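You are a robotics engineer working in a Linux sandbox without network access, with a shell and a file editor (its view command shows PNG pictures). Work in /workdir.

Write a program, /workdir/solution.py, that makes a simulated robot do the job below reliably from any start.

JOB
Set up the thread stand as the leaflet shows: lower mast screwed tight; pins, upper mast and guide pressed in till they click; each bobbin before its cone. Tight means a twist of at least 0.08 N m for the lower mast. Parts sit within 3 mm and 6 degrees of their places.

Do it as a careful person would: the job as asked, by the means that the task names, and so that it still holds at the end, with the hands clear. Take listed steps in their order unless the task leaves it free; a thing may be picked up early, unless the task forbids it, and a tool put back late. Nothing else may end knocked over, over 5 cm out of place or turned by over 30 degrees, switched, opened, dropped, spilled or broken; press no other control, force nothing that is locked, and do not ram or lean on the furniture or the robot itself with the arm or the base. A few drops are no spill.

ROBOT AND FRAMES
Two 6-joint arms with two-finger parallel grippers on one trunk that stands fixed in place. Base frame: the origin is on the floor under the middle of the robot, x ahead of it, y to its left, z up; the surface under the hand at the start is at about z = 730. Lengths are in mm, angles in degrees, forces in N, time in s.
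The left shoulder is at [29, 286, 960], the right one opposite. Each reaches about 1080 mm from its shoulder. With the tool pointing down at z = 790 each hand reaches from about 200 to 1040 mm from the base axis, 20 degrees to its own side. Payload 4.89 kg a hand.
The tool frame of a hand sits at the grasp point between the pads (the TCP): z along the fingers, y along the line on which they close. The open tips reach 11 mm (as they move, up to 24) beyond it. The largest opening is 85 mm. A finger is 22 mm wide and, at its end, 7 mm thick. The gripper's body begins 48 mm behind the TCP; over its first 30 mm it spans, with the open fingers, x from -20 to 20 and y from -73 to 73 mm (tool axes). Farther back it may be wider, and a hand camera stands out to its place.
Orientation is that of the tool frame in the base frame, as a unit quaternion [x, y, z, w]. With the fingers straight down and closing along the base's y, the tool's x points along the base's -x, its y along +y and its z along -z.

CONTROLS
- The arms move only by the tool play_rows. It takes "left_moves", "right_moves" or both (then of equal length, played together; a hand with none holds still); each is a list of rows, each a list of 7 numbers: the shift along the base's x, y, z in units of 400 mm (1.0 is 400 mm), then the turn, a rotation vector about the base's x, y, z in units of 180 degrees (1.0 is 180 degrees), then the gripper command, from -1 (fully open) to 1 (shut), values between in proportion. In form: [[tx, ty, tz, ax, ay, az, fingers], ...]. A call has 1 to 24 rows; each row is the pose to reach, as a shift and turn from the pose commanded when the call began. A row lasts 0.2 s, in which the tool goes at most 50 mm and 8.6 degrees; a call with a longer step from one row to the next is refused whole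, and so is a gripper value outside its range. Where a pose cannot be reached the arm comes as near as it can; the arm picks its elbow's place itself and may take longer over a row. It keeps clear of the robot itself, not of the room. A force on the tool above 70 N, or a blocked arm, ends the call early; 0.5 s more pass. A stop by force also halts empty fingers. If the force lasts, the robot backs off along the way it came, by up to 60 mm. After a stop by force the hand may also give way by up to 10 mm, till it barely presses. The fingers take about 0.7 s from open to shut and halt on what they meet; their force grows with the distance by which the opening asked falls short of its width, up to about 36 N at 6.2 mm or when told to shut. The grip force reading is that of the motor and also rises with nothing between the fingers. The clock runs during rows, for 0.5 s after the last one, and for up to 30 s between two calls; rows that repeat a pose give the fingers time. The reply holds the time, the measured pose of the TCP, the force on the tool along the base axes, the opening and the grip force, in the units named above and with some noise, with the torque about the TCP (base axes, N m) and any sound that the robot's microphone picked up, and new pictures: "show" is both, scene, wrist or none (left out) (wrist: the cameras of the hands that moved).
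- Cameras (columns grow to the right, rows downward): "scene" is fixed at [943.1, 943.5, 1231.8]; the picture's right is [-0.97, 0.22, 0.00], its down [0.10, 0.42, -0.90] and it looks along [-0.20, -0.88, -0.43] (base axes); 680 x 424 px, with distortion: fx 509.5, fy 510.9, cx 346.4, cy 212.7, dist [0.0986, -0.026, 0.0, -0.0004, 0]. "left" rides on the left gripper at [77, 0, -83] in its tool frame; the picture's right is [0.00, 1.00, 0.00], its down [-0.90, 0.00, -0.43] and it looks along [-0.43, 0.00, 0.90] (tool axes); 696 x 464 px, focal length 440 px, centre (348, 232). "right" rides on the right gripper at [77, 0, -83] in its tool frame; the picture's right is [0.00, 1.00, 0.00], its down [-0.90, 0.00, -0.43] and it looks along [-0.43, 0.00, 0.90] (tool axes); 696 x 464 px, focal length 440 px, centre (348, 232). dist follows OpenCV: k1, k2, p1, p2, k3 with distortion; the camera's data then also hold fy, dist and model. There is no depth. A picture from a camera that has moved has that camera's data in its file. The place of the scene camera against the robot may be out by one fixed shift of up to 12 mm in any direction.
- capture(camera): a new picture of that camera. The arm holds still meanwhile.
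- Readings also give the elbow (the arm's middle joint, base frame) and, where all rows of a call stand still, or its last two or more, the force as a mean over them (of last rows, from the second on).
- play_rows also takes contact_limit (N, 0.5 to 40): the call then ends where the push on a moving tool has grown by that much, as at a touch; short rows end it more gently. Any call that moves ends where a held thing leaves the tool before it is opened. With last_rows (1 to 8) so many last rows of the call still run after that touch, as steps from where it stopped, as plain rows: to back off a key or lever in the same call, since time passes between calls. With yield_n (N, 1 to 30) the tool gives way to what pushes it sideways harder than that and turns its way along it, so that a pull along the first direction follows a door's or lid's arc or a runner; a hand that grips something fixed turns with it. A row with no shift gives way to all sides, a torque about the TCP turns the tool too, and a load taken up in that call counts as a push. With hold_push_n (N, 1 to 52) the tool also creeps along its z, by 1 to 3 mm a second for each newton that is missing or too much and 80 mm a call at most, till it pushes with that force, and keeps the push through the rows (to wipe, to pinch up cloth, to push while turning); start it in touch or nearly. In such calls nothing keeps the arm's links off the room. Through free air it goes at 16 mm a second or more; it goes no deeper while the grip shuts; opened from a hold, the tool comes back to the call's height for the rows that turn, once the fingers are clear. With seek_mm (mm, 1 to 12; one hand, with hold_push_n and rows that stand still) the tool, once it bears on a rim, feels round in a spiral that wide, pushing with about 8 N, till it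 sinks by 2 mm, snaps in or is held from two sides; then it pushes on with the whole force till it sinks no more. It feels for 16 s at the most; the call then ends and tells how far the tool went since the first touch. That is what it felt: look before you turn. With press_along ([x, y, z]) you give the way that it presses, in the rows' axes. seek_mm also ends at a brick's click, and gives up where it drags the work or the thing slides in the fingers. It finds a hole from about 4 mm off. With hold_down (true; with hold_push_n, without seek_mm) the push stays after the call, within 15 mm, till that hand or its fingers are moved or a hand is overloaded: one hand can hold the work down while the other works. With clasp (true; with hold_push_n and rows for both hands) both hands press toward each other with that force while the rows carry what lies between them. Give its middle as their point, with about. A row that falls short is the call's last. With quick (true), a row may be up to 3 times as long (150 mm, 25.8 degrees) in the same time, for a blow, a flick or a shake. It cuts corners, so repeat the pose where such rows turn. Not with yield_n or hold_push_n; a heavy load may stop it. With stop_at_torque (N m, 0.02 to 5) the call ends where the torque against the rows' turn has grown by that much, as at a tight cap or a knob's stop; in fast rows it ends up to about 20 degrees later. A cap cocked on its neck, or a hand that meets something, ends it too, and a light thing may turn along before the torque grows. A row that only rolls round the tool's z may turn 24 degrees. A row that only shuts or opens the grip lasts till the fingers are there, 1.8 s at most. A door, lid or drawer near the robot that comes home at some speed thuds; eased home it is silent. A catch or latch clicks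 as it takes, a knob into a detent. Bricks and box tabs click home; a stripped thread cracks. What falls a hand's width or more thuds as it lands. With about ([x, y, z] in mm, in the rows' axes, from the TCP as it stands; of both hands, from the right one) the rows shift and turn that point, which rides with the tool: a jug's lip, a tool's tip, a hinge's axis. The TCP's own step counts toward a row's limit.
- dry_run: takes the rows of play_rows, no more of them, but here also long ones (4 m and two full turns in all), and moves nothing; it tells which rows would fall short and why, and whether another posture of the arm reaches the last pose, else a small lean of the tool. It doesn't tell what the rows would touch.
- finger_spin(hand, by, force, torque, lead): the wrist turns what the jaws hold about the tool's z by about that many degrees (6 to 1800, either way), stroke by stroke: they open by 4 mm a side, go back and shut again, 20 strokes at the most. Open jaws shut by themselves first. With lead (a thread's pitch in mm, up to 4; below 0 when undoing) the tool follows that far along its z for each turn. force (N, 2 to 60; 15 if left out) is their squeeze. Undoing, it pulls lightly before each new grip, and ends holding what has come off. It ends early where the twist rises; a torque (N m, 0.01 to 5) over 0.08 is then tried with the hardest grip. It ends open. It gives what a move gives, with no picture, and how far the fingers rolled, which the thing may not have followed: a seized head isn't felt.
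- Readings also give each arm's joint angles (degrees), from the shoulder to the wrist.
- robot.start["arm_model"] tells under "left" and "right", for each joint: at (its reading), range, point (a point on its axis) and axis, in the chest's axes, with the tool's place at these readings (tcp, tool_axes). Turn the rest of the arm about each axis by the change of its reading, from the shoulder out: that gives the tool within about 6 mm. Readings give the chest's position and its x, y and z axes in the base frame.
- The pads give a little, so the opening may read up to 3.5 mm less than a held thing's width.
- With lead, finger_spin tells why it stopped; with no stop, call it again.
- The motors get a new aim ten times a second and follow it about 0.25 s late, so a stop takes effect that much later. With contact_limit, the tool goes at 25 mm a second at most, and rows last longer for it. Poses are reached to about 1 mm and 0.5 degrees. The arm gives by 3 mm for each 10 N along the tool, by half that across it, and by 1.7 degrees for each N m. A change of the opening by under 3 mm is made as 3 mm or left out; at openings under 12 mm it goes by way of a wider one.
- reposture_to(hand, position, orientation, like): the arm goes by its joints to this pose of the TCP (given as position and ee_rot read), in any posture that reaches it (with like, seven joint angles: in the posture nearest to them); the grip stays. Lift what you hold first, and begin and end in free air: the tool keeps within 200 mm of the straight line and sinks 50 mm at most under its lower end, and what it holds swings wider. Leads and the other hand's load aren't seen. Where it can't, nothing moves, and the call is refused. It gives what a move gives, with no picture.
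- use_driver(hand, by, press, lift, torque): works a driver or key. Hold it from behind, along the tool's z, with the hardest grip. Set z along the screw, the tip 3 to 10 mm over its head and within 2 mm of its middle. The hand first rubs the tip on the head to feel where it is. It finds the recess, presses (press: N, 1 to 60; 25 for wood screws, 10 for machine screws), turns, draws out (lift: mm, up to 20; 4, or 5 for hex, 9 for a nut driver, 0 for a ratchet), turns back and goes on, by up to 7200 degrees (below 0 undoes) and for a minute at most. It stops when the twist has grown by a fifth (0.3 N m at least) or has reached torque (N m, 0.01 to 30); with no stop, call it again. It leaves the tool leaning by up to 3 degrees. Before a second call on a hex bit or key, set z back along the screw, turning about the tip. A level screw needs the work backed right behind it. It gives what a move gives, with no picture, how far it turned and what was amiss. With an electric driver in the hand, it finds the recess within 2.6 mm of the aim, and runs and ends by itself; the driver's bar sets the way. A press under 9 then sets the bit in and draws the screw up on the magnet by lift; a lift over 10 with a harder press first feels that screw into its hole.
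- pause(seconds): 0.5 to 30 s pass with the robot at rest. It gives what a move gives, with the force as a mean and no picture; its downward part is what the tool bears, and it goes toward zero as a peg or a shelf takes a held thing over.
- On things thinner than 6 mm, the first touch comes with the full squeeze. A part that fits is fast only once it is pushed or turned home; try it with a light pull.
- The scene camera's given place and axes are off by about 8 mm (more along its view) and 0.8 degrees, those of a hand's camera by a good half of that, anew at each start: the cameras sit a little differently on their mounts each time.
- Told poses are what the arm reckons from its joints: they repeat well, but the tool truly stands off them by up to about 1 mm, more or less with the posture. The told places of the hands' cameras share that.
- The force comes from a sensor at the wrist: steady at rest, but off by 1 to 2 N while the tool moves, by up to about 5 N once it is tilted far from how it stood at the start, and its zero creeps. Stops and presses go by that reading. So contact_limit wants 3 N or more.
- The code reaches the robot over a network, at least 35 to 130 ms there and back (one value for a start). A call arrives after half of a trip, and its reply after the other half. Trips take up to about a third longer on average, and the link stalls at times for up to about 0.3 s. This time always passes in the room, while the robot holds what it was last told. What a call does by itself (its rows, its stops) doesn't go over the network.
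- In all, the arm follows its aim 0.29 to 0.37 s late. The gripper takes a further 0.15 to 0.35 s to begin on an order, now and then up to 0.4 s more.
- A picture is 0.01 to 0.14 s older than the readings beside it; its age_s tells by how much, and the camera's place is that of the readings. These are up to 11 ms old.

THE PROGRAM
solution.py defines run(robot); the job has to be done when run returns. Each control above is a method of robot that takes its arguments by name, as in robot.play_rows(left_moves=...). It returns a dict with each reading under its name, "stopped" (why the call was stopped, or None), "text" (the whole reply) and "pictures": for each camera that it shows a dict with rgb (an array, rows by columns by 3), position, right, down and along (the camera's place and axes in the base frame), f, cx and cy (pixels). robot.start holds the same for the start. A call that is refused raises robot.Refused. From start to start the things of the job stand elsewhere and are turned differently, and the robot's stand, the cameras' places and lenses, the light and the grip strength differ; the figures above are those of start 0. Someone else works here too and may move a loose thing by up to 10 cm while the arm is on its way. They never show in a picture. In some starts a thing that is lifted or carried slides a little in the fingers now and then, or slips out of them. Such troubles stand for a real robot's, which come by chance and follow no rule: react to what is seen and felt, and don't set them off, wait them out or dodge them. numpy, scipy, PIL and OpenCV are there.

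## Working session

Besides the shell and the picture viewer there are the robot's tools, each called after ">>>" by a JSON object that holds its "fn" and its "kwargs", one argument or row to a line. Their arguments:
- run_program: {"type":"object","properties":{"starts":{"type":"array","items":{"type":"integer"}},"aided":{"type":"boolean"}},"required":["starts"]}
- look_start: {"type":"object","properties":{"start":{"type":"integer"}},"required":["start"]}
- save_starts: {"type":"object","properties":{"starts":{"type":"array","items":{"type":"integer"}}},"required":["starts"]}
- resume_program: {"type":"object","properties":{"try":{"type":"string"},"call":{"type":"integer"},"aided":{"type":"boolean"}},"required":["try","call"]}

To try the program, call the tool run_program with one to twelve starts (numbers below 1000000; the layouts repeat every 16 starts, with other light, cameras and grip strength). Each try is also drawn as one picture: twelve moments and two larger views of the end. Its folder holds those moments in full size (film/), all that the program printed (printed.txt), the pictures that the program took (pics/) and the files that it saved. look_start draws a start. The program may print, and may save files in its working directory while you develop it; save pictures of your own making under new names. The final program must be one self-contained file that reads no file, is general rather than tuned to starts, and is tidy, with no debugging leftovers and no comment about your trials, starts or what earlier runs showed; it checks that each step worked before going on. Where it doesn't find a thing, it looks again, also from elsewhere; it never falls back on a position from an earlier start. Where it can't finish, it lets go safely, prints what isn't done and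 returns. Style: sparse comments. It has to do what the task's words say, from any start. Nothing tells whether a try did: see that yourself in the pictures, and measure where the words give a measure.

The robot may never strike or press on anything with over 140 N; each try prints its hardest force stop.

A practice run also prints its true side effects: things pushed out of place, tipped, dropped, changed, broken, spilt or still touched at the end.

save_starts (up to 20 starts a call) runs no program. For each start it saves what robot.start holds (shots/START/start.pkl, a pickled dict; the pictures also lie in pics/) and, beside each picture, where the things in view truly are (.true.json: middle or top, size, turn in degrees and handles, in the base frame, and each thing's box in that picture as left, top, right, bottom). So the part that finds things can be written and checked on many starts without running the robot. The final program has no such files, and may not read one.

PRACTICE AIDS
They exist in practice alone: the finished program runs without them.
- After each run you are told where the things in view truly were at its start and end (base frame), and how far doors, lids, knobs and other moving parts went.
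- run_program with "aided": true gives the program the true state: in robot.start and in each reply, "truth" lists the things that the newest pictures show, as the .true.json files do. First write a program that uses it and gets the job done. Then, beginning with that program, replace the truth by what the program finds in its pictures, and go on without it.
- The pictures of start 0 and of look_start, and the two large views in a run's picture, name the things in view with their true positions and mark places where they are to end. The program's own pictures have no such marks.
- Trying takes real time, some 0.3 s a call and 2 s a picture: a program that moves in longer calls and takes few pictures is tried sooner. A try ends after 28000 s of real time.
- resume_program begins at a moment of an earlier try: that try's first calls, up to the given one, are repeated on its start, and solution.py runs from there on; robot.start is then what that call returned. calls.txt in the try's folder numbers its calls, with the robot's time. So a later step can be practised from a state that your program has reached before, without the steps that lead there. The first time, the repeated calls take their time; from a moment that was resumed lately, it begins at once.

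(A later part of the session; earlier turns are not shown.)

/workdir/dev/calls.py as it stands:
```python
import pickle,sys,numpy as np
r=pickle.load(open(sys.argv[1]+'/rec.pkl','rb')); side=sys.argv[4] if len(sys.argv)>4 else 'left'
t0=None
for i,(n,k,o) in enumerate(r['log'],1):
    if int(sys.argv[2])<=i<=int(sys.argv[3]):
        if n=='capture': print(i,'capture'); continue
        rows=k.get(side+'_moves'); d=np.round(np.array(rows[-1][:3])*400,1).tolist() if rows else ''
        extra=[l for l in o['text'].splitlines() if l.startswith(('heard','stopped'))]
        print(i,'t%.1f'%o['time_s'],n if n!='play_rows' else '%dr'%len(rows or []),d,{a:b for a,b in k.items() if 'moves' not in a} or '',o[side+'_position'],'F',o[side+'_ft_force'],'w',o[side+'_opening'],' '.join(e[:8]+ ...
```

>>> {"fn": "run_program", "kwargs": {
  "starts": [84,93,81,83,86,87]
}}

```text
start 84: the program ran to its end; ended at 930 s after 368 calls; force stops 0; side effects: none; picture: runs/027_start84/film.png
truly, at the start (base frame, mm): stand base middle [375.0, 600.0, 754.0], turned -90.0 degrees; cone holder middle [350.0, 782.0, 759.0], turned -90.0 degrees; red thread cone middle [655.0, 318.0, 777.0], turned -55.0 degrees; spool cap middle [261.0, 694.0, 749.0], turned 151.0 degrees; red wound bobbin middle [544.0, 519.0, 745.0], turned -162.0 degrees; cone holder middle [285.0, 932.0, 759.0], turned -19.0 degrees; cream thread cone middle [407.0, 936.0, 786.0], turned 161.0 degrees; spool cap middle [572.0, 259.0, 746.0], turned 104.0 degrees; cream wound bobbin middle [477.0, 473.0, 745.0], turned -133.0 degrees; cone holder middle [261.0, 838.0, 759.0], turned 48.0 degrees; teal thread cone middle [456.0, 799.0, 786.0], turned -93.0 degrees; spool cap middle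 [210.0, 537.0, 740.0], turned 75.0 degrees; teal wound bobbin middle [505.0, 610.0, 745.0], turned -90.0 degrees; spool pin middle [515.0, 905.0, 802.0], turned -90.0 degrees; spool pin middle [515.0, 850.0, 802.0], turned -90.0 degrees; spool pin middle [515.0, 795.0, 802.0], turned -90.0 degrees
truly, at the end (base frame, mm): stand base middle [375.0, 600.0, 754.0], turned -90.0 degrees; cone holder middle [375.0, 681.0, 775.0], turned -90.0 degrees; red thread cone middle [375.0, 681.0, 806.0], turned 5.0 degrees; spool cap middle [375.0, 600.0, 864.0], turned 122.0 degrees; red wound bobbin middle [323.0, 680.0, 761.0], turned -178.0 degrees; cone holder middle [375.0, 520.0, 775.0], turned 145.0 degrees; cream thread cone middle [376.0, 600.0, 806.0], turned -169.0 degrees; spool cap middle [375.0, 682.0, 864.0], turned 169.0 degrees; cream wound bobbin middle [323.0, 600.0, 761.0], turned 47.0 degrees; cone holder middle [375.0, 601.0, 775.0], turned 78.0 degrees; teal thread cone middle [375.0, 521.0, 806.0], turned -108.0 degrees; spool cap middle [375.0, 521.0, 864.0], turned 45.0 degrees; teal wound bobbin middle [323.0, 520.0, 761.0], turned 149.0 degrees; lower mast middle [429.0, 600.0, 805.0], turned -45.0 degrees; upper mast middle [429.0, 600.0, 893.0], turned -45.0 degrees; thread guide middle [402.0, 600.0, 948.0], turned -90.0 degrees
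4] 1.5 grip 16.3/16.8 28N
 [v67 c236] [v68 c239] hand 0.70 0.70 [-0.2 -0.6  0.3] -0.0   stand 0.97 [ 0.1 -0.   0.1]  lean 0.73 [0.6 0.4 0. ]  sunk 7.8 [-0.1  0.9]  left 1.5 [-0.2, 0.7, 0.4] [v69 c245] seat 0.80 [-1.9  0.7 -0. ]  OK t 650
plan cap left cost 0.8 tilt 0 tip 6.0 [v70 c248] close 0.80 [0.1 0.4 0. ] 0.0 grip 16.3/16.8 29N
 [v71 c253] [v72 c255] hand 0.82 0.82 [-0.  -0.4 -0.3] -0.0   stand 0.96 [-0.1  0.2  0.1]  lean 0.88 [ 0.7  1.9 -0. ]  sunk 8.5 [0.1 0.1]  left 0.3 [-1.1, 0.2, 0.3] [v73 c262] seat 0.78 [-0.1  0.3  0. ]  OK t 682
plan cap left cost 3.2 tilt -30 tip 10.3 [v74 c265] close 0.86 [-0.3 -0.4  0.1] 0.0 grip 16.7/16.8 29N
 [v75 c270] [v76 c272] hand 0.70 0.70 [ 0.  -0.3  0.2] 0.1   stand 0.95 [ 0.3 -0.1  0.1]  lean 0.79 [-1.1  0.6  0. ]  sunk 8.2 [-0.1 -0.1]  left 0.7 [-1.5, 0.6, 1.3] [v77 c279] seat 0.84 [0.1 0.3 0.1]  OK t 719
plan red bobbin left cost 2.1 tilt 10 tip 4.5 [v78 c281] close 0.94 [-0.6 -0.4 -0.1] 0.0 grip 20.4/19.5 29N
 [v79 c286] [v80 c289] hand 0.83 0.83 [-0.2 -0.4 -0.3] -0.2   stand 0.98 [ 0.1 -0.3 -0.1]  sunk 8.1 [-0.3 -0.2]  left 0.5 [-0.8, 0.8, -0.5] [v81 c295] seat 0.86 [-0.  -0.2  0.1]  OK t 754
plan cream bobbin left cost 2.6 tilt 10 tip 4.5 [v82 c298] close 0.75 [0.6 0.1 0. ] 0.0 grip 20.4/19.5 29N
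 [v83 c303] [v84 c306] hand 0.74 0.74 [-0.1 -0.4 -0.3] -0.1   stand 0.98 [0.  0.4 0.3]  sunk 7.8 [-0.2  0. ]  left 0.1 [-1.1, 0.7, -0.1] [v85 c312] seat 0.76 [ 0.1 -0.1  0. ]  OK t 796
plan teal bobbin left cost 3.5 tilt 0 tip 2.5 [v86 c314] close 0.90 [-0.4 -0.2  0.1] 0.0 grip 20.4/19.5 29N
 [v87 c319] [v88 c322] hand 0.83 0.83 [ 0.  -0.5  0.1] -0.1   stand 1.00 [ 0.2 -0.  -0. ]  sunk 1.6 [0.6 0.5]  sunk 1.5 [1.  0.1]  sunk 7.9 [-0.7  0.4]  left -0.4 [-0.7, 0.3, 0.6] [v89 c332] seat 0.83 [-0.2 -0.2  0. ]  OK t 843
plan upper mast left cost 0.1 tilt 0 tip 80.0 [v90 c335] close 0.76 [-0.3  0.2  0.1] 0.0 grip 9.9/10.0 29N
 [v91 c340] [v92 c342] hand 0.69 0.69 [-0.1 -0.5 -0.2] -0.1   stand 0.92 [-0.5  0.  -0.1]  sunk 8.3 [-0.1 -0.4]  left 10.7 [-0.6, 0.6, 0.2]  push left -4.7 True [-4.7, -2.6, 22.9] [v93 c349] seat 0.73 [0.7 0.  0. ]  OK t 882
plan guide left cost 1.4 tilt -10 tip 5.1 [v94 c352] close 0.60 [ 0.1 -0.1  0.1] 0.0 grip 16.0/16.0 29N
 [v95 c357] [v96 c360] hand 0.68 0.68 [ 0.2 -0.3  0.3] -0.2   stand 0.93 [ 0.2 -0.3 -0. ]  lean 0.66 [ 0.8 -1.1  0. ]  sunk 8.7 [-0.2  0.1]  left 3.2 [-0.3, -0.7, 0.7]  push left -2.7 True [-0.3, -0.9, 1.9] [v97 c367] seat 0.71 [ 1.2  0.6 -0.1]  OK t 923
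real 1151 s, cpu 151 s

start 93: the program ran to its end; ended at 1057 s after 442 calls; force stops 0; side effects: none; picture: runs/027_start93/film.png
truly, at the start (base frame, mm): stand base middle [725.0, 53.0, 754.0], turned -135.0 degrees; cone holder middle [836.0, 199.0, 759.0], turned -135.0 degrees; red thread cone middle [666.0, -367.0, 753.0], turned -137.0 degrees; spool cap middle [682.0, -177.0, 749.0], turned 150.0 degrees; red wound bobbin middle [735.0, -108.0, 745.0], turned 79.0 degrees; cone holder middle [744.0, 228.0, 759.0], turned -44.0 degrees; cream thread cone middle [660.0, 162.0, 786.0], turned -110.0 degrees; spool cap middle [657.0, -277.0, 749.0], turned -123.0 degrees; cream wound bobbin middle [863.0, 122.0, 745.0], turned 125.0 degrees; cone holder middle [899.0, 331.0, 759.0], turned 58.0 degrees; teal thread cone middle [919.0, 162.0, 786.0], turned -135.0 degrees; spool cap middle [524.0, 85.0, 740.0], turned 114.0 degrees; teal wound bobbin middle [824.0, -32.0, 745.0], turned -135.0 degrees; spool pin middle [1039.0, 170.0, 802.0], turned -135.0 degrees; spool pin middle [1001.0, 131.0, 802.0], turned -135.0 degrees; spool pin middle [962.0, 92.0, 802.0], turned -135.0 degrees
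truly, at the end (base frame, mm): stand base middle [725.0, 52.0, 754.0], turned -135.0 degrees; cone holder middle [726.0, 52.0, 775.0], turned -75.0 degrees; red thread cone middle [634.0, -397.0, 752.0], turned -148.0 degrees; spool cap middle [682.0, -177.0, 749.0], turned 150.0 degrees; red wound bobbin middle [735.0, -108.0, 745.0], turned 79.0 degrees; cone holder middle [668.0, -4.0, 775.0], turned 46.0 degrees; cream thread cone middle [660.0, 162.0, 786.0], turned -110.0 degrees; spool cap middle [657.0, -277.0, 749.0], turned -123.0 degrees; cream wound bobbin middle [863.0, 122.0, 745.0], turned 125.0 degrees; cone holder middle [782.0, 109.0, 775.0], turned 43.0 degrees; teal thread cone middle [919.0, 162.0, 786.0], turned -135.0 degrees; spool cap middle [524.0, 85.0, 740.0], turned 114.0 degrees; teal wound bobbin middle [824.0, -32.0, 745.0], turned -135.0 degrees; spool pin middle [668.0, -4.0, 806.0], turned -150.0 degrees; spool pin middle [726.0, 51.0, 806.0], turned -150.0 degrees; spool pin middle [781.0, 110.0, 806.0], turned -135.0 degrees
. 241.  13.] 97
plan red cone right cost 0.9 tilt 10 tip 58.2plan red cone right cost 9.0 tilt -75 tip 71.0 [v89 c264] close 0.75 [ 1.3 -1.   0.4] 0.0 grip 35.8/43.3 34N
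red cone: the fingers didn't close on it
 [v90 c273] [v91 c275] [v92 c277] [v93 c279] [v94 c281] [v95 c284] [v96 c286] [v97 c288] [v98 c290] [v99 c292] [v100 c294] [v101 c296] [v102 c298] [v103 c300] [v104 c302] [v105 c304] [v106 c306] [v107 c308] [v108 c310]  spot red cone 0.64 [344. 240.  13.] 97
plan red cone right cost 0.9 tilt 10 tip 58.2plan red cone right cost 9.0 tilt -75 tip 71.0 [v109 c312] close 0.76 [ 1.2 -0.9  0.5] 0.2 grip 35.8/43.3 32N
red cone: the fingers didn't close on it
 [v110 c321] [v111 c323] [v112 c325]  spot red cone 0.72 [356. 239.  13.] 97
plan red cone right cost 0.9 tilt 10 tip 58.2plan red cone right cost 9.1 tilt -75 tip 71.0 [v113 c327] close 0.77 [ 0.9 -0.8  0.3] 0.0 grip 35.2/43.3 34N
red cone: the fingers didn't close on it
 [v114 c336] [v115 c338] [v116 c340] [v117 c342] [v118 c344] [v119 c347] [v120 c349] [v121 c351] [v122 c353] [v123 c355] [v124 c357] [v125 c359] [v126 c361] [v127 c363] [v128 c365] [v129 c367] [v130 c369] [v131 c371] [v132 c373]  spot red cone 0.63 [354. 238.  13.] 97
plan red cone right cost 0.9 tilt 10 tip 58.2plan red cone right cost 9.1 tilt -75 tip 71.0 [v133 c375] close 0.79 [ 0.5 -0.4  0.2] 0.1 grip 38.1/43.3 33N
red cone: the fingers didn't close on it
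 [v134 c383] [v135 c385] [v136 c387] [v137 c389] [v138 c391] [v139 c394] [v140 c396] [v141 c398] [v142 c400] [v143 c402] [v144 c404]  spot red cone 0.68 [364. 238.  13.] 97
plan red cone right cost 0.9 tilt 10 tip 58.2plan red cone right cost 9.3 tilt -75 tip 71.0 [v145 c407] close 0.82 [ 0.8 -0.4  0.1] 0.1 grip 38.4/43.3 34N
red cone: the fingers didn't close on it
 [v146 c415] [v147 c417] [v148 c419]  spot red cone 0.71 [370. 239.  13.] 97
plan red cone right cost 0.9 tilt 10 tip 58.2plan red cone right cost 9.4 tilt -75 tip 71.0 [v149 c421] close 0.80 [ 1.  -0.1  0.1] 0.1 grip 37.1/43.3 33N
red cone: the fingers didn't close on it
 [v150 c429] [v151 c431] [v152 c433]  spot red cone 0.78 [380. 240.  13.] 97
plan red cone right cost 0.9 tilt 10 tip 58.2plan red cone right cost 9.1 tilt -75 tip 71.0 [v153 c435] close 0.78 [ 1.9 -0.1  0.4] 0.3 grip 37.1/43.3 34N
red cone: the fingers didn't close on it
Stopped: the red cone could not be fitted. Not done: red cone, cream cone, teal cone, cap, cap, cap, red bobbin, cream bobbin, teal bobbin, upper mast, guide
real 1172 s, cpu 247 s

start 81: the program ran to its end; ended at 979 s after 400 calls; force stops 0; side effects: none; picture: runs/027_start81/film.png
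truly, at the start (base frame, mm): stand base middle [424.0, 554.0, 754.0], turned -90.0 degrees; cone holder middle [399.0, 736.0, 759.0], turned -90.0 degrees; red thread cone middle [557.0, 405.0, 786.0], turned 66.0 degrees; spool cap middle [607.0, 220.0, 749.0], turned 115.0 degrees; red wound bobbin middle [554.0, 624.0, 745.0], turned -90.0 degrees; cone holder middle [453.0, 945.0, 759.0], turned -21.0 degrees; cream thread cone middle [293.0, 597.0, 786.0], turned -179.0 degrees; spool cap middle [343.0, 709.0, 749.0], turned -110.0 degrees; cream wound bobbin middle [554.0, 504.0, 745.0], turned -90.0 degrees; cone holder middle [527.0, 910.0, 759.0], turned -71.0 degrees; teal thread cone middle [501.0, 745.0, 786.0], turned -165.0 degrees; spool cap middle [274.0, 489.0, 746.0], turned -98.0 degrees; teal wound bobbin middle [554.0, 564.0, 745.0], turned -90.0 degrees; spool pin middle [564.0, 859.0, 802.0], turned -90.0 degrees; spool pin middle [564.0, 804.0, 802.0], turned -90.0 degrees; spool pin middle [564.0, 749.0, 802.0], turned -90.0 degrees
truly, at the end (base frame, mm): stand base middle [424.0, 555.0, 754.0], turned -90.0 degrees; cone holder middle [424.0, 635.0, 775.0], turned -104.0 degrees; red thread cone middle [423.0, 634.0, 806.0], turned 96.0 degrees; spool cap middle [423.0, 635.0, 864.0], turned 174.0 degrees; red wound bobbin middle [372.0, 635.0, 761.0], turned -31.0 degrees; cone holder middle [424.0, 555.0, 775.0], turned -42.0 degrees; cream thread cone middle [424.0, 555.0, 806.0], turned 121.0 degrees; spool cap middle [424.0, 556.0, 864.0], turned -141.0 degrees; cream wound bobbin middle [372.0, 555.0, 761.0], turned -47.0 degrees; cone holder middle [424.0, 475.0, 775.0], turned 93.0 degrees; teal thread cone middle [424.0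, 476.0, 806.0], turned 179.0 degrees; spool cap middle [424.0, 476.0, 864.0], turned 170.0 degrees; teal wound bobbin middle [372.0, 474.0, 761.0], turned 148.0 degrees; lower mast middle [478.0, 555.0, 805.0], turned -57.0 degrees; upper mast middle [478.0, 555.0, 893.0], turned -46.0 degrees; thread guide middle [451.0, 555.0, 948.0], turned -90.0 degrees
, 1.4] [v66 c256] seat 0.83 [ 0.1  0.4 -0. ]  OK t 683
plan cap left cost 4.5 tilt 40 tip 12.8 [v67 c260] close 0.84 [-0.6 -0.8 -0.1] 1.6 grip 16.8/16.8 43N
 [v68 c265] [v69 c267] hand 0.59 0.59 [-0.3  0.5 -0.2] -0.0   stand 0.89 [-0.  -0.3  0.1]  lean 0.74 [ 0.5  0.6 -0. ]  sunk 7.5 [-0.6 -0.5]  left 0.4 [1.2, -1.3, 1.6] [v70 c273] seat 0.79 [-0.7  0.5  0.1]  OK t 722
plan red bobbin left cost 2.1 tilt 10 tip 4.5 [v71 c276] close 0.95 [-0.1  0.3 -0.2] 0.0 grip 20.4/19.5 43N
 [v72 c281] [v73 c283] hand 0.87 0.87 [-0.   0.5 -0.2] -0.2   stand 0.94 [ 0.9 -0.1  0.1]  sunk -0.4 [-0.2  0.2]  sunk 0.3 [-1.   1.1]  sunk 0.1 [-1.1  0.1]  sunk -1.6 [ 1.  -0.3]  sunk 8.3 [-1.   0.9]  left 1.6 [1.7, -0.7, 1.7] [v74 c297] seat 0.84 [-0.2 -0.6  0.1]  OK t 770
plan cream bobbin left cost 2.5 tilt 10 tip 4.5 [v75 c299] close 0.61 [-0.2  0.1  0.1] 0.0 grip 19.6/19.5 43N
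 [v76 c304] [v77 c306] hand 0.86 0.86 [-0.3  0.6 -0.4] -0.2   stand 0.87 [ 0.   0.9 -0. ]  sunk -0.2 [-0.  -0.6]  sunk 0.4 [-0.5 -0.1]  sunk 8.0 [-0.5 -0.8]  left 1.4 [1.6, -0.9, 0.8] [v78 c316] seat 0.75 [ 0.7 -0.4  0.1]  OK t 808
plan teal bobbin left cost 2.7 tilt 0 tip 2.5 [v79 c318] close 0.82 [ 0.1  0.2 -0. ] 0.0 grip 20.4/19.5 42N
 [v80 c323] [v81 c326] hand 0.85 0.85 [-0.1  0.6  0. ] -0.0   stand 0.94 [-1.1  0.   0. ]  sunk 1.4 [-0.1 -0.2]  sunk 0.8 [ 0.9 -0. ]  sunk 1.0 [-0.7  0.2]  sunk 2.1 [-0.2 -0.9]  sunk 0.1 [1.5 0.6]  sunk 0.4 [-1.7  0.3]  sunk 1.0 [ 0.9 -1. ]  sunk 0.2 [0.8 1.3]  sunk 1.0 [-1.7 -0.7]  sunk 0.3 [ 2.9 -0.1]  sunk 0.5 [-1.1  1.3]  sunk 7.7 [-0.1 -1.8]  left -0.2 [0.7, -1.1, 1.2] [v82 c354] seat 0.86 [ 1.3 -0.   0. ]  OK t 880
plan upper mast left cost 0.1 tilt 0 tip 80.0 [v83 c357] close 0.88 [-0.2  0.1 -0.1] 0.0 grip 10.0/10.0 43N
 [v84 c362] [v85 c364] hand 0.74 0.74 [ 0.1  0.5 -0. ] -0.1   stand 0.94 [ 0.2 -0.6 -0.1]  sunk 2.3 [ 0.2 -0.1]  sunk 2.4 [0.6 0.1]  sunk 2.3 [ 0.4 -0.6]  sunk 2.1 [ 1.6 -0.2]  sunk 1.2 [-0.4  0.5]  sunk 7.9 [ 0.5 -0.8]  left 11.1 [1.2, -0.2, 0.2]  push left -0.7 True [1.0, -0.4, 2.2] [v86 c380] seat 0.83 [0.5 1.3 0. ]  OK t 931
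plan guide left cost 0.4 tilt 0 tip 5.0 [v87 c383] close 0.67 [-0.5  0.2  0.3] 0.1 grip 15.6/16.0 43N
 [v88 c388] [v89 c390] hand 0.57 0.68 [ 0.2  0.4 -0.2] -3.2 SLID [v90 c392] hand 0.78 0.78 [-0.  0.  0.] 0.0   stand 0.92 [ 0.2  0.1 -0.1]  lean 0.82 [ 0.8 -1.3  0. ]  sunk 8.6 [-0.2 -0. ]  left 3.3 [2.3, -3.5, -0.1]  push left -1.7 True [0.4, -3.6, 1.4] [v91 c399] seat 0.74 [ 1.1  1.3 -0.3]  OK t 972
real 1291 s, cpu 170 s

start 83: the program ran to its end; ended at 850 s after 345 calls; force stops 0; side effects: none; picture: runs/027_start83/film.png
truly, at the start (base frame, mm): stand base middle [747.0, 93.0, 754.0], turned -134.0 degrees; cone holder middle [856.0, 241.0, 759.0], turned -134.0 degrees; red thread cone middle [540.0, -291.0, 786.0], turned -169.0 degrees; spool cap middle [679.0, -140.0, 749.0], turned 174.0 degrees; red wound bobbin middle [978.0, 171.0, 745.0], turned 49.0 degrees; cone holder middle [665.0, 227.0, 756.0], turned -69.0 degrees; cream thread cone middle [953.0, 392.0, 786.0], turned 167.0 degrees; spool cap middle [650.0, -265.0, 749.0], turned -173.0 degrees; cream wound bobbin middle [745.0, -74.0, 745.0], turned -129.0 degrees; cone holder middle [881.0, 310.0, 759.0], turned -143.0 degrees; teal thread cone middle [940.0, 206.0, 786.0], turned -134.0 degrees; spool cap middle [576.0, 93.0, 749.0], turned -53.0 degrees; teal wound bobbin middle [848.0, 10.0, 745.0], turned -134.0 degrees; spool pin middle [1060.0, 215.0, 802.0], turned -134.0 degrees; spool pin middle [1022.0, 176.0, 802.0], turned -134.0 degrees; spool pin middle [984.0, 136.0, 802.0], turned -134.0 degrees
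truly, at the end (base frame, mm): stand base middle [748.0, 92.0, 754.0], turned -134.0 degrees; cone holder middle [748.0, 92.0, 775.0], turned -74.0 degrees; red thread cone middle [803.0, 150.0, 806.0], turned -139.0 degrees; spool cap middle [749.0, 91.0, 864.0], turned -172.0 degrees; red wound bobbin middle [766.0, 186.0, 761.0], turned 48.0 degrees; cone holder middle [692.0, 34.0, 775.0], turned 6.0 degrees; cream thread cone middle [747.0, 92.0, 806.0], turned 152.0 degrees; spool cap middle [692.0, 35.0, 864.0], turned -159.0 degrees; cream wound bobbin middle [711.0, 128.0, 761.0], turned -114.0 degrees; cone holder middle [803.0, 150.0, 775.0], turned -159.0 degrees; teal thread cone middle [692.0, 35.0, 806.0], turned -149.0 degrees; spool cap middle [803.0, 149.0, 864.0], turned -38.0 degrees; teal wound bobbin middle [655.0, 70.0, 761.0], turned -148.0 degrees; lower mast middle [787.0, 55.0, 805.0], turned -119.0 degrees; upper mast middle [787.0, 55.0, 893.0], turned -105.0 degrees; thread guide middle [767.0, 74.0, 948.0], turned -135.0 degrees
ose 0.85 [0.4 0.1 0. ] 0.0 grip 16.5/16.8 38N
 [v60 c226] [v61 c228] hand 0.79 0.79 [-0.2  0.4 -0.2] -0.1   stand 0.99 [-0.4 -0.2 -0.1]  lean 0.81 [ 0.6 -0.4  0. ]  sunk 8.0 [0.5 0.2]  left 0.2 [0.0, 0.6, 1.2] [v62 c234] seat 0.85 [-0.9  1.1  0. ]  OK t 606
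plan cap left cost 1.9 tilt 10 tip 6.1 [v63 c236] close 0.85 [-0.1  0.1 -0. ] 0.0 grip 16.8/16.8 38N
 [v64 c241] [v65 c243] hand 0.67 0.67 [-0.4  0.5 -0. ] -0.0   stand 0.98 [ 0.2  0.5 -0. ]  lean 0.79 [-0.5  0.6  0. ]  sunk 8.4 [0.5 0.1]  left -0.0 [0.0, 0.3, 1.5] [v66 c249] seat 0.84 [ 0.1 -1.   0.1]  OK t 638
plan red bobbin left cost 3.3 tilt 20 tip 6.5 [v67 c251] close 0.90 [-0.5  0.4  0. ] 0.0 grip 19.5/19.5 37N
 [v68 c256] [v69 c258] hand 0.79 0.79 [ 0.1  0.5 -0. ] -0.3   stand 0.92 [-0.1 -0.4  0.1]  sunk 7.8 [ 0.3 -0.1]  left 0.1 [0.3, -0.1, 1.7] [v70 c264] seat 0.80 [0. 0. 0.]  OK t 669
plan cream bobbin left cost 2.0 tilt 10 tip 4.5 [v71 c266] close 0.86 [-0.3  0.4  0.2] 0.0 grip 20.5/19.5 38N
 [v72 c271] [v73 c273] hand 0.86 0.86 [-0.   0.4 -0.2] -0.2   stand 0.91 [-0.4  0.3  0.2]  sunk 1.6 [-0.2  0. ]  sunk 7.7 [-0.2  0.3]  left 0.4 [0.4, 0.6, 2.1] [v74 c281] seat 0.74 [-0.1  0.1  0.1]  OK t 707
plan teal bobbin left cost 2.0 tilt 10 tip 4.5 [v75 c283] close 0.86 [-0.5  0.1  0.1] 0.0 grip 20.5/19.5 38N
 [v76 c288] [v77 c290] hand 0.87 0.87 [-0.1  0.4 -0.3] -0.2   stand 0.96 [ 0.6 -0.  -0. ]  sunk 7.5 [-0.2  0.1]  left 0.1 [-0.4, 0.4, 2.1] [v78 c296] seat 0.85 [0.1 0.1 0.1]  OK t 740
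plan upper mast left cost 0.4 tilt 10 tip 80.2 [v79 c298] close 0.81 [ 0.2  0.2 -0.2] 0.1 grip 10.0/10.0 38N
 [v80 c303] [v81 c305] hand 0.80 0.80 [-0.1  0.4  0.1] -0.1   stand 0.98 [-0.6 -0.1  0. ]  sunk 7.8 [0.6 0.1]  left 11.2 [0.4, 0.0, -0.4]  push left -0.5 True [-2.3, 0.2, 1.5] [v82 c311] seat 0.74 [-1.4 -0.8 -0. ]  OK t 772
plan guide left cost 0.7 tilt 10 tip 5.1 [v83 c314] close 0.72 [ 0.1  0.4 -0.2] 0.0 grip 15.5/16.0 37N
 [v84 c319] [v85 c322] hand 0.83 0.83 [ 0.1  0.4 -0.1] 0.1   stand 0.00 [0. 0. 0.] [v86 c324]guide: the stand is not where it was
 [v87 c327] hand 0.83 0.83 [-0.   0.   0.1] 0.0   stand 0.00 [0. 0. 0.] [v88 c329]guide: the stand is not where it was
 [v89 c332] hand 0.83 0.83 [-0.  0.  0.] -0.0   stand 0.00 [0. 0. 0.] [v90 c334]  stand 0.87 [ 0.   0.1 -0.1] [v91 c336] hand 0.83 0.83 [-0.  0.  0.] -0.1   lean 0.78 [-0.6  1.4 -0. ]  sunk 7.5 [-0.   0.3]  left 4.1 [-0.1, 1.8, 1.4]  push left -0.4 True [-4.8, 5.7, 28.8] [v92 c344] seat 0.83 [-0.6 -1.2  0.1]  OK t 843
real 1054 s, cpu 105 s

start 86: the program ran to its end; ended at 888 s after 365 calls; force stops 0; side effects: none; picture: runs/027_start86/film.png
truly, at the start (base frame, mm): stand base middle [425.0, 550.0, 754.0], turned -90.0 degrees; cone holder middle [400.0, 732.0, 759.0], turned -90.0 degrees; red thread cone middle [475.0, 360.0, 786.0], turned -54.0 degrees; spool cap middle [323.0, 590.0, 749.0], turned -82.0 degrees; red wound bobbin middle [578.0, 423.0, 745.0], turned -12.0 degrees; cone holder middle [569.0, 947.0, 759.0], turned 55.0 degrees; cream thread cone middle [443.0, 930.0, 786.0], turned 26.0 degrees; spool cap middle [296.0, 533.0, 749.0], turned 138.0 degrees; cream wound bobbin middle [490.0, 710.0, 745.0], turned 94.0 degrees; cone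 holder middle [352.0, 844.0, 759.0], turned 66.0 degrees; teal thread cone middle [485.0, 765.0, 786.0], turned -90.0 degrees; spool cap middle [605.0, 249.0, 749.0], turned -142.0 degrees; teal wound bobbin middle [555.0, 560.0, 745.0], turned -90.0 degrees; spool pin middle [565.0, 855.0, 802.0], turned -90.0 degrees; spool pin middle [565.0, 800.0, 802.0], turned -90.0 degrees; spool pin middle [565.0, 745.0, 802.0], turned -90.0 degrees
truly, at the end (base frame, mm): stand base middle [425.0, 550.0, 754.0], turned -90.0 degrees; cone holder middle [425.0, 631.0, 775.0], turned -105.0 degrees; red thread cone middle [424.0, 630.0, 806.0], turned -8.0 degrees; spool cap middle [424.0, 551.0, 864.0], turned -97.0 degrees; red wound bobbin middle [373.0, 630.0, 761.0], turned 49.0 degrees; cone holder middle [425.0, 551.0, 775.0], turned 54.0 degrees; cream thread cone middle [425.0, 551.0, 806.0], turned 57.0 degrees; spool cap middle [425.0, 471.0, 864.0], turned 108.0 degrees; cream wound bobbin middle [374.0, 550.0, 761.0], turned 154.0 degrees; cone holder middle [426.0, 470.0, 775.0], turned -143.0 degrees; teal thread cone middle [426.0, 471.0, 806.0], turned -120.0 degrees; spool cap middle [426.0, 631.0, 864.0], turned -99.0 degrees; teal wound bobbin middle [374.0, 470.0, 761.0], turned 118.0 degrees; lower mast middle [479.0, 551.0, 805.0], turned -60.0 degrees; upper mast middle [479.0, 551.0, 893.0], turned -44.0 degrees; thread guide middle [452.0, 550.0, 948.0], turned -89.0 degrees
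   stand 0.99 [-0.1 -0.8  0.1]  lean 0.77 [ 0.3 -0.3  0. ]  sunk 7.8 [0.7 0.7]  left 0.7 [-0.8, 0.0, 0.7] [v65 c242] seat 0.83 [-0.9  0.6  0. ]  OK t 626
plan cap left cost 1.0 tilt 0 tip 6.0 [v66 c244] close 0.84 [ 0.3 -0.4  0.1] 0.0 grip 16.8/16.8 31N
 [v67 c249] [v68 c251] hand 0.78 0.78 [-0.3 -0.4 -0.2] -0.1   stand 0.95 [0.3 0.8 0.1]  lean 0.80 [ 1.1  1.9 -0. ]  sunk 8.1 [-0.4  0.2]  left -0.3 [-0.5, -0.3, 0.0] [v69 c258] seat 0.82 [-0.2 -1.1 -0. ]  OK t 658
plan cap left cost 1.6 tilt -10 tip 6.1 [v70 c260] close 0.85 [ 0.7 -0.  -0. ] 0.0 grip 16.8/16.8 31N
 [v71 c265] [v72 c267] hand 0.79 0.79 [-0.4 -0.4 -0.2] -0.2   stand 0.95 [-0.1  0.3  0.1]  lean 0.66 [ 0.1 -2.2 -0. ]  sunk 7.8 [-0.5  0.5]  left -0.4 [-0.3, -0.3, 0.5] [v73 c274] seat 0.84 [-0.9 -0.3  0. ]  OK t 688
plan red bobbin left cost 2.1 tilt 10 tip 4.5 [v74 c276] close 0.66 [-1.  -0.6 -0.2] 0.0 grip 20.3/19.5 31N
 [v75 c281] [v76 c284] hand 0.81 0.81 [-0.1 -0.3 -0.2] -0.2   stand 0.96 [ 0.1 -0.9  0.1]  sunk 1.3 [0.6 0.1]  sunk 2.1 [0.3 0.7]  sunk 7.7 [ 0.  -0.2]  left 0.3 [-1.1, 0.4, 0.1] [v77 c294] seat 0.88 [ 0.4 -0.1  0.1]  OK t 728
plan cream bobbin left cost 2.5 tilt 10 tip 4.5 [v78 c296] close 0.83 [-0.4  0.6 -0. ] 0.0 grip 20.3/19.5 30N
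 [v79 c301] [v80 c303] hand 0.83 0.83 [-0.2 -0.3 -0.4] -0.2   stand 0.94 [-0.2  0.3  0.2]  sunk 7.8 [ 0.3 -0.4]  left -0.1 [-1.0, -0.2, -0.2] [v81 c309] seat 0.79 [-0.2 -0.2  0.1]  OK t 760
plan teal bobbin left cost 2.8 tilt 0 tip 2.5 [v82 c311] close 0.90 [-0.4  0.4  0.1] 0.0 grip 20.3/19.5 31N
 [v83 c316] [v84 c319] hand 0.86 0.86 [ 0.  -0.4 -0.2] -0.1   stand 0.99 [ 0.5  1.1 -0. ]  sunk 2.4 [-0.1  0.2]  sunk 1.2 [ 1.1 -0.2]  sunk 1.7 [0.2 1.3]  sunk 7.3 [-0.6 -0. ]  left -0.8 [-0.8, -0.3, 0.5] [v85 c331] seat 0.84 [ 0.7 -0.1  0. ]  OK t 808
plan upper mast left cost 0.1 tilt 0 tip 80.0 [v86 c334] close 0.85 [-0.7  0.3 -0.4] 0.0 grip 9.9/10.0 31N
 [v87 c339] [v88 c341] hand 0.77 0.77 [ 0.1 -0.4  0.1] -0.1   stand 0.94 [-0.9 -0.6 -0.1]  sunk 7.4 [-0.1 -0.5]  left 11.6 [-0.7, -0.5, -0.7]  push left -2.5 True [-1.4, -1.4, -1.9] [v89 c347] seat 0.77 [ 0.3 -0.4  0. ]  OK t 842
plan guide left cost 0.4 tilt 0 tip 5.0 [v90 c350] close 0.72 [-0.8 -0.1 -0.6] 0.1 grip 15.7/16.0 31N
 [v91 c355] [v92 c358] hand 0.77 0.77 [ 0.1 -0.3 -0.4] -0.2   stand 0.94 [-0.  -0.4 -0.1]  lean 0.73 [ 0.6 -0.5  0. ]  sunk 8.7 [-0.4  0. ]  left 3.3 [-0.8, 0.4, -0.3]  push left -2.7 True [-1.8, -0.6, 1.1] [v93 c364] seat 0.69 [ 0.2  0.9 -0.2]  OK t 880
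real 1225 s, cpu 168 s

start 87: the program ran to its end; ended at 845 s after 349 calls; force stops 0; side effects: none; picture: runs/027_start87/film.png
truly, at the start (base frame, mm): stand base middle [425.0, 550.0, 754.0], turned -90.0 degrees; cone holder middle [388.0, 745.0, 759.0], turned -104.0 degrees; red thread cone middle [342.0, 263.0, 786.0], turned -125.0 degrees; spool cap middle [505.0, 352.0, 749.0], turned -62.0 degrees; red wound bobbin middle [581.0, 457.0, 745.0], turned 137.0 degrees; cone holder middle [595.0, 950.0, 759.0], turned 15.0 degrees; cream thread cone middle [305.0, 720.0, 786.0], turned 164.0 degrees; spool cap middle [294.0, 351.0, 749.0], turned 65.0 degrees; cream wound bobbin middle [555.0, 500.0, 745.0], turned -90.0 degrees; cone holder middle [680.0, 818.0, 750.0], turned -117.0 degrees; teal thread cone middle [485.0, 765.0, 786.0], turned -90.0 degrees; spool cap middle [570.0, 163.0, 749.0], turned -62.0 degrees; teal wound bobbin middle [555.0, 560.0, 745.0], turned -90.0 degrees; spool pin middle [565.0, 855.0, 802.0], turned -90.0 degrees; spool pin middle [565.0, 800.0, 802.0], turned -90.0 degrees; spool pin middle [565.0, 745.0, 802.0], turned -90.0 degrees
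truly, at the end (base frame, mm): stand base middle [425.0, 550.0, 754.0], turned -90.0 degrees; cone holder middle [425.0, 551.0, 775.0], turned -149.0 degrees; red thread cone middle [425.0, 630.0, 806.0], turned -65.0 degrees; spool cap middle [425.0, 552.0, 864.0], turned -34.0 degrees; red wound bobbin middle [373.0, 630.0, 761.0], turned -162.0 degrees; cone holder middle [426.0, 470.0, 775.0], turned 164.0 degrees; cream thread cone middle [425.0, 551.0, 806.0], turned -167.0 degrees; spool cap middle [426.0, 471.0, 864.0], turned 66.0 degrees; cream wound bobbin middle [373.0, 550.0, 761.0], turned -46.0 degrees; cone holder middle [425.0, 630.0, 775.0], turned -102.0 degrees; teal thread cone middle [426.0, 471.0, 806.0], turned -120.0 degrees; spool cap middle [425.0, 631.0, 864.0], turned -2.0 degrees; teal wound bobbin middle [373.0, 470.0, 761.0], turned 119.0 degrees; lower mast middle [479.0, 550.0, 805.0], turned -60.0 degrees; upper mast middle [479.0, 550.0, 893.0], turned -46.0 degrees; thread guide middle [452.0, 550.0, 948.0], turned -90.0 degrees
 0. ] 0.0 grip 16.8/16.8 30N
 [v56 c220] [v57 c223] hand 0.79 0.79 [-0.2  0.  -0.3] -0.1   stand 0.96 [ 0.2 -0.2  0.1]  lean 0.89 [0.5 0.3 0. ]  sunk 8.0 [0.  0.2]  left 0.5 [0.9, -0.3, 1.4] [v58 c229] seat 0.87 [-0.6  0.5  0. ]  OK t 588
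plan cap left cost 0.6 tilt 0 tip 6.0 [v59 c231] close 0.81 [-0.3 -0.1 -0.1] 0.0 grip 16.8/16.8 29N
 [v60 c236] [v61 c238] hand 0.83 0.83 [-0.3 -0.  -0.5] 0.0   stand 1.00 [-0.2  0.  -0. ]  lean 0.80 [-0.1  0.4  0. ]  sunk 8.1 [-0.5  0.2]  left 0.5 [0.7, -0.5, 0.5] [v62 c244] seat 0.89 [-1.2  0.1  0. ]  OK t 616
plan cap left cost 1.8 tilt 10 tip 6.1 [v63 c247] close 0.89 [-0.1  0.1 -0.2] 0.0 grip 16.8/16.8 30N
 [v64 c252] [v65 c254] hand 0.78 0.78 [-0.2  0.  -0.2] -0.1   stand 0.97 [-0.1  0.3  0.1]  lean 0.90 [1.  0.1 0. ]  sunk 7.0 [0.1 0.4]  left 0.8 [1.8, -0.4, 0.4] [v66 c260] seat 0.90 [-0.4  1.3  0.1]  OK t 650
plan red bobbin left cost 2.1 tilt 10 tip 4.5 [v67 c263] close 0.84 [-0.3  0.3  0.2] 0.0 grip 20.0/19.5 30N
 [v68 c268] [v69 c271] hand 0.90 0.90 [ 0.1  0.  -0.1] -0.2   stand 0.99 [ 0.4 -0.5  0.1]  sunk 8.1 [-0.2 -0.1]  left 0.6 [0.4, -1.6, -0.3] [v70 c277] seat 0.95 [ 0.3 -0.4  0.1]  OK t 688
plan cream bobbin left cost 2.5 tilt 10 tip 4.5 [v71 c279] close 0.67 [-0.3  0.5  0.2] 0.0 grip 19.5/19.5 30N
 [v72 c284] [v73 c286] hand 0.93 0.93 [-0.1  0.  -0.3] -0.1   stand 0.98 [-0.1  0.6  0.2]  sunk 8.1 [-0.1 -0.1]  left 0.3 [-0.6, -1.3, 1.9] [v74 c292] seat 0.89 [-0.1 -0.1  0. ]  OK t 720
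plan teal bobbin left cost 2.8 tilt 0 tip 2.5 [v75 c294] close 0.93 [-0.2 -0.3  0.2] 0.0 grip 20.5/19.5 29N
 [v76 c299] [v77 c302] hand 0.86 0.86 [-0.1 -0.  -0.3] -0.1   stand 1.00 [ 0.  -0.2  0. ]  sunk 8.3 [-0.2  0.2]  left 0.0 [0.6, 0.1, 0.1] [v78 c308] seat 0.88 [-0. -0.  0.]  OK t 757
plan upper mast left cost 0.1 tilt 0 tip 80.0 [v79 c311] close 0.86 [-0.5 -0.2 -0.1] 0.0 grip 10.0/10.0 30N
 [v80 c316] [v81 c318] hand 0.83 0.83 [-0.  -0.  -0.2] 0.0   stand 0.96 [-0.4  0.2 -0.1]  sunk 7.8 [ 0.5 -0.1]  left 11.2 [0.2, -1.3, -0.5]  push left -5.3 True [-2.4, -2.4, 20.0] [v82 c325] seat 0.82 [ 0.5 -0.1 -0. ]  OK t 793
plan guide left cost 0.4 tilt 0 tip 5.0 [v83 c329] close 0.60 [-0. -0.  0.] 0.0 grip 15.5/16.0 30N
 [v84 c334] [v85 c337] hand 0.87 0.87 [ 0.3 -0.  -0.4] 0.1   stand 0.96 [-0.1  0.1 -0.1]  lean 0.80 [ 0.1 -0.5  0. ]  sunk 2.4 [0.5 0.6]  sunk 3.1 [0.4 0.3]  sunk 7.4 [-0.3 -0.6]  left 4.6 [0.9, -0.6, -1.2]  push left -1.8 True [-0.3, -0.3, 0.2] [v86 c347] seat 0.80 [ 0.7  0.3 -0.1]  OK t 835
real 971 s, cpu 105 s
```

View /workdir/runs/027_start93/film.png

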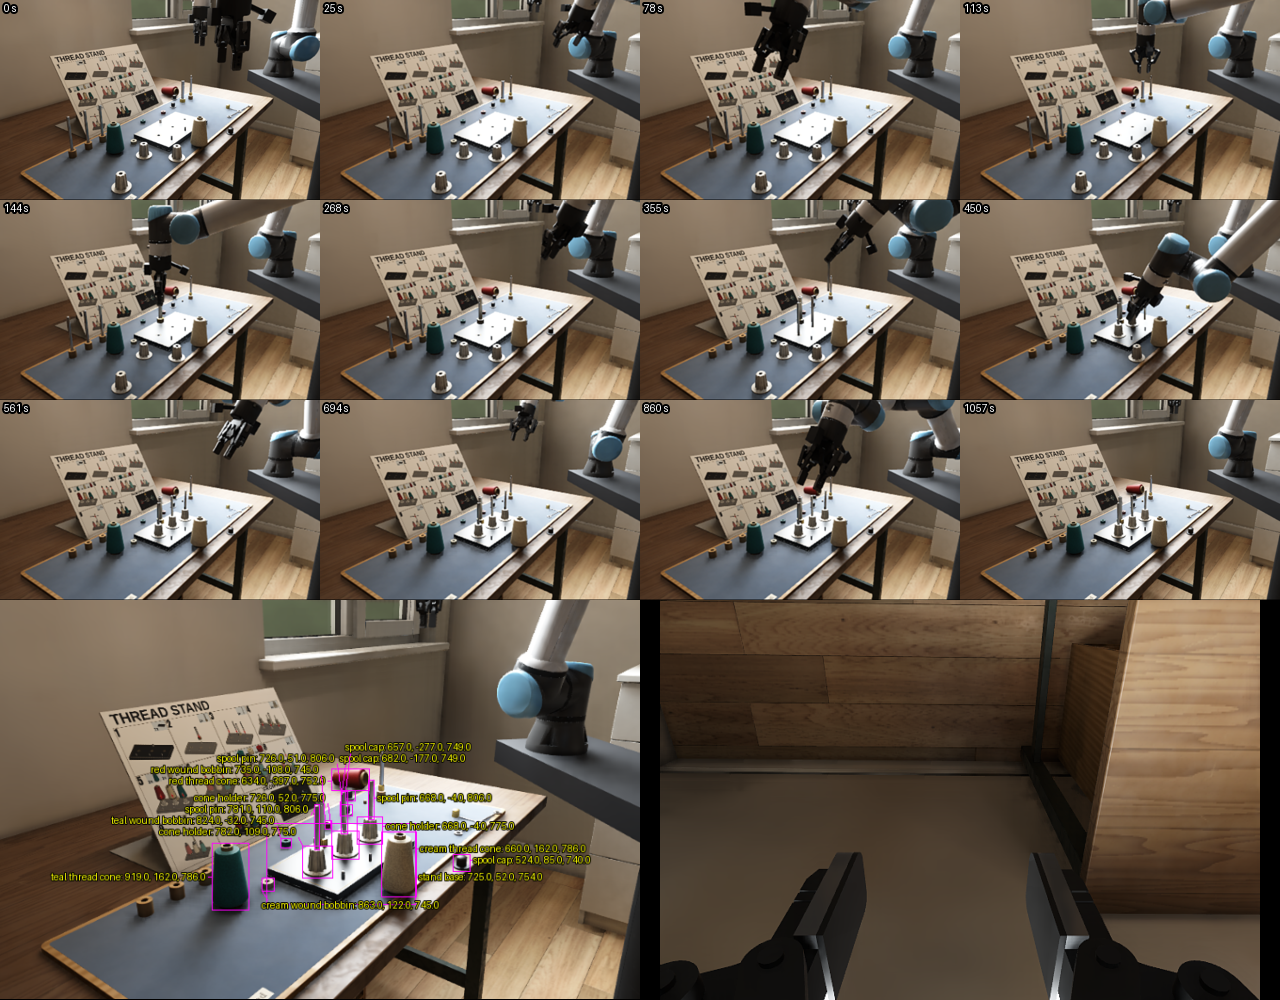

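```bash
cd /workdir; grep -n -E "red cone" runs/027_start93/printed.txt | head -8 | cut -c1-400;  grep -E "plan red cone" runs/021_start29/printed.txt | cut -c1-300; python3 dev/calls.py runs/027_start93 262 272 right | cut -c1-200
```

```text
3: [v14 c31] [v15 c33] [v16 c35] [v17 c37] [v18 c39] [v19 c41] [v20 c43] [v21 c45]  spot red cone 0.83 [339. 242.  13.] 97
25:plan red cone left cost 0.2 tilt 0 tip 58.0plan red cone right cost 12.0 tilt -75 tip 71.0calib right 8 0.94 [725.5  52.5 754.1] -135.13
27:red cone: the fingers didn't close on it
28: [v82 c244] [v83 c246] [v84 c248]  spot red cone 0.78 [344. 242.  13.] 97
29:plan red cone right cost 0.9 tilt 10 tip 58.2plan red cone right cost 9.0 tilt -75 tip 71.0 [v85 c250] close 0.80 [ 0.8 -0.4  0. ] 0.1 grip 36.8/43.3 34N
30:red cone: the fingers didn't close on it
31: [v86 c258] [v87 c260] [v88 c262]  spot red cone 0.71 [332. 241.  13.] 97
32:plan red cone right cost 0.9 tilt 10 tip 58.2plan red cone right cost 9.0 tilt -75 tip 71.0 [v89 c264] close 0.75 [ 1.3 -1.   0.4] 0.0 grip 35.8/43.3 34N
plan red cone left cost 0.1 tilt 0 tip 58.0plan red cone right cost 11.6 tilt -75 tip 70.5calib right 8 0.94 [726.   51.7 754.1] -135.23
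 [v54 c191] [v55 c194] hand 0.72 0.72 [-0.1 -0.   0.9] 0.5   left -0.4 [2.7, 1.5, 5.2]plan red cone right cost 0.9 tilt 10 tip 58.2 [v56 c201] close 0.83 [0.1 0.  0.3] 0.3 grip 42.9/42.4 36N
262 capture
263 t650.5 13r [-4.9, 16.7, -117.4]  [706.8, -407.2, 839.5] F [-0.3, -1.9, -0.4] w 59.5 
264 capture
265 t651.7 2r [-3.0, 3.4, -13.8]  [703.8, -403.7, 825.6] F [-0.6, -2.3, 0.1] w 59.5 
266 t655.0 13r [-12.7, 16.1, -50.9] {'contact_limit': 6} [690.7, -387.4, 775.2] F [0.0, -2.6, -0.3] w 59.5 
267 t657.1 1r [0.0, 0.0, 0.0]  [691.3, -387.5, 777.1] F [0.4, -1.8, 3.3] w 35.8 
268 t658.0 1r [0.2, 0.2, 2.3]  [691.4, -387.6, 777.3] F [0.4, -2.0, 0.3] w 35.5 
269 t659.3 1r [0.0, 0.0, 0.0]  [691.4, -387.6, 777.4] F [-0.1, -2.2, -0.4] w 51.5 
270 t661.6 8r [16.2, -20.6, 64.9]  [707.3, -408.3, 841.9] F [0.2, -2.1, 0.0] w 51.5 
271 t662.7 1r [0.0, 0.0, 0.0]  [707.3, -408.3, 841.9] F [-0.3, -2.1, 0.1] w 59.5 
272 t666.1 13r [-39.0, 137.4, 114.5]  [668.1, -270.3, 956.5] F [1.1, 1.5, 1.4] w 59.5 
```

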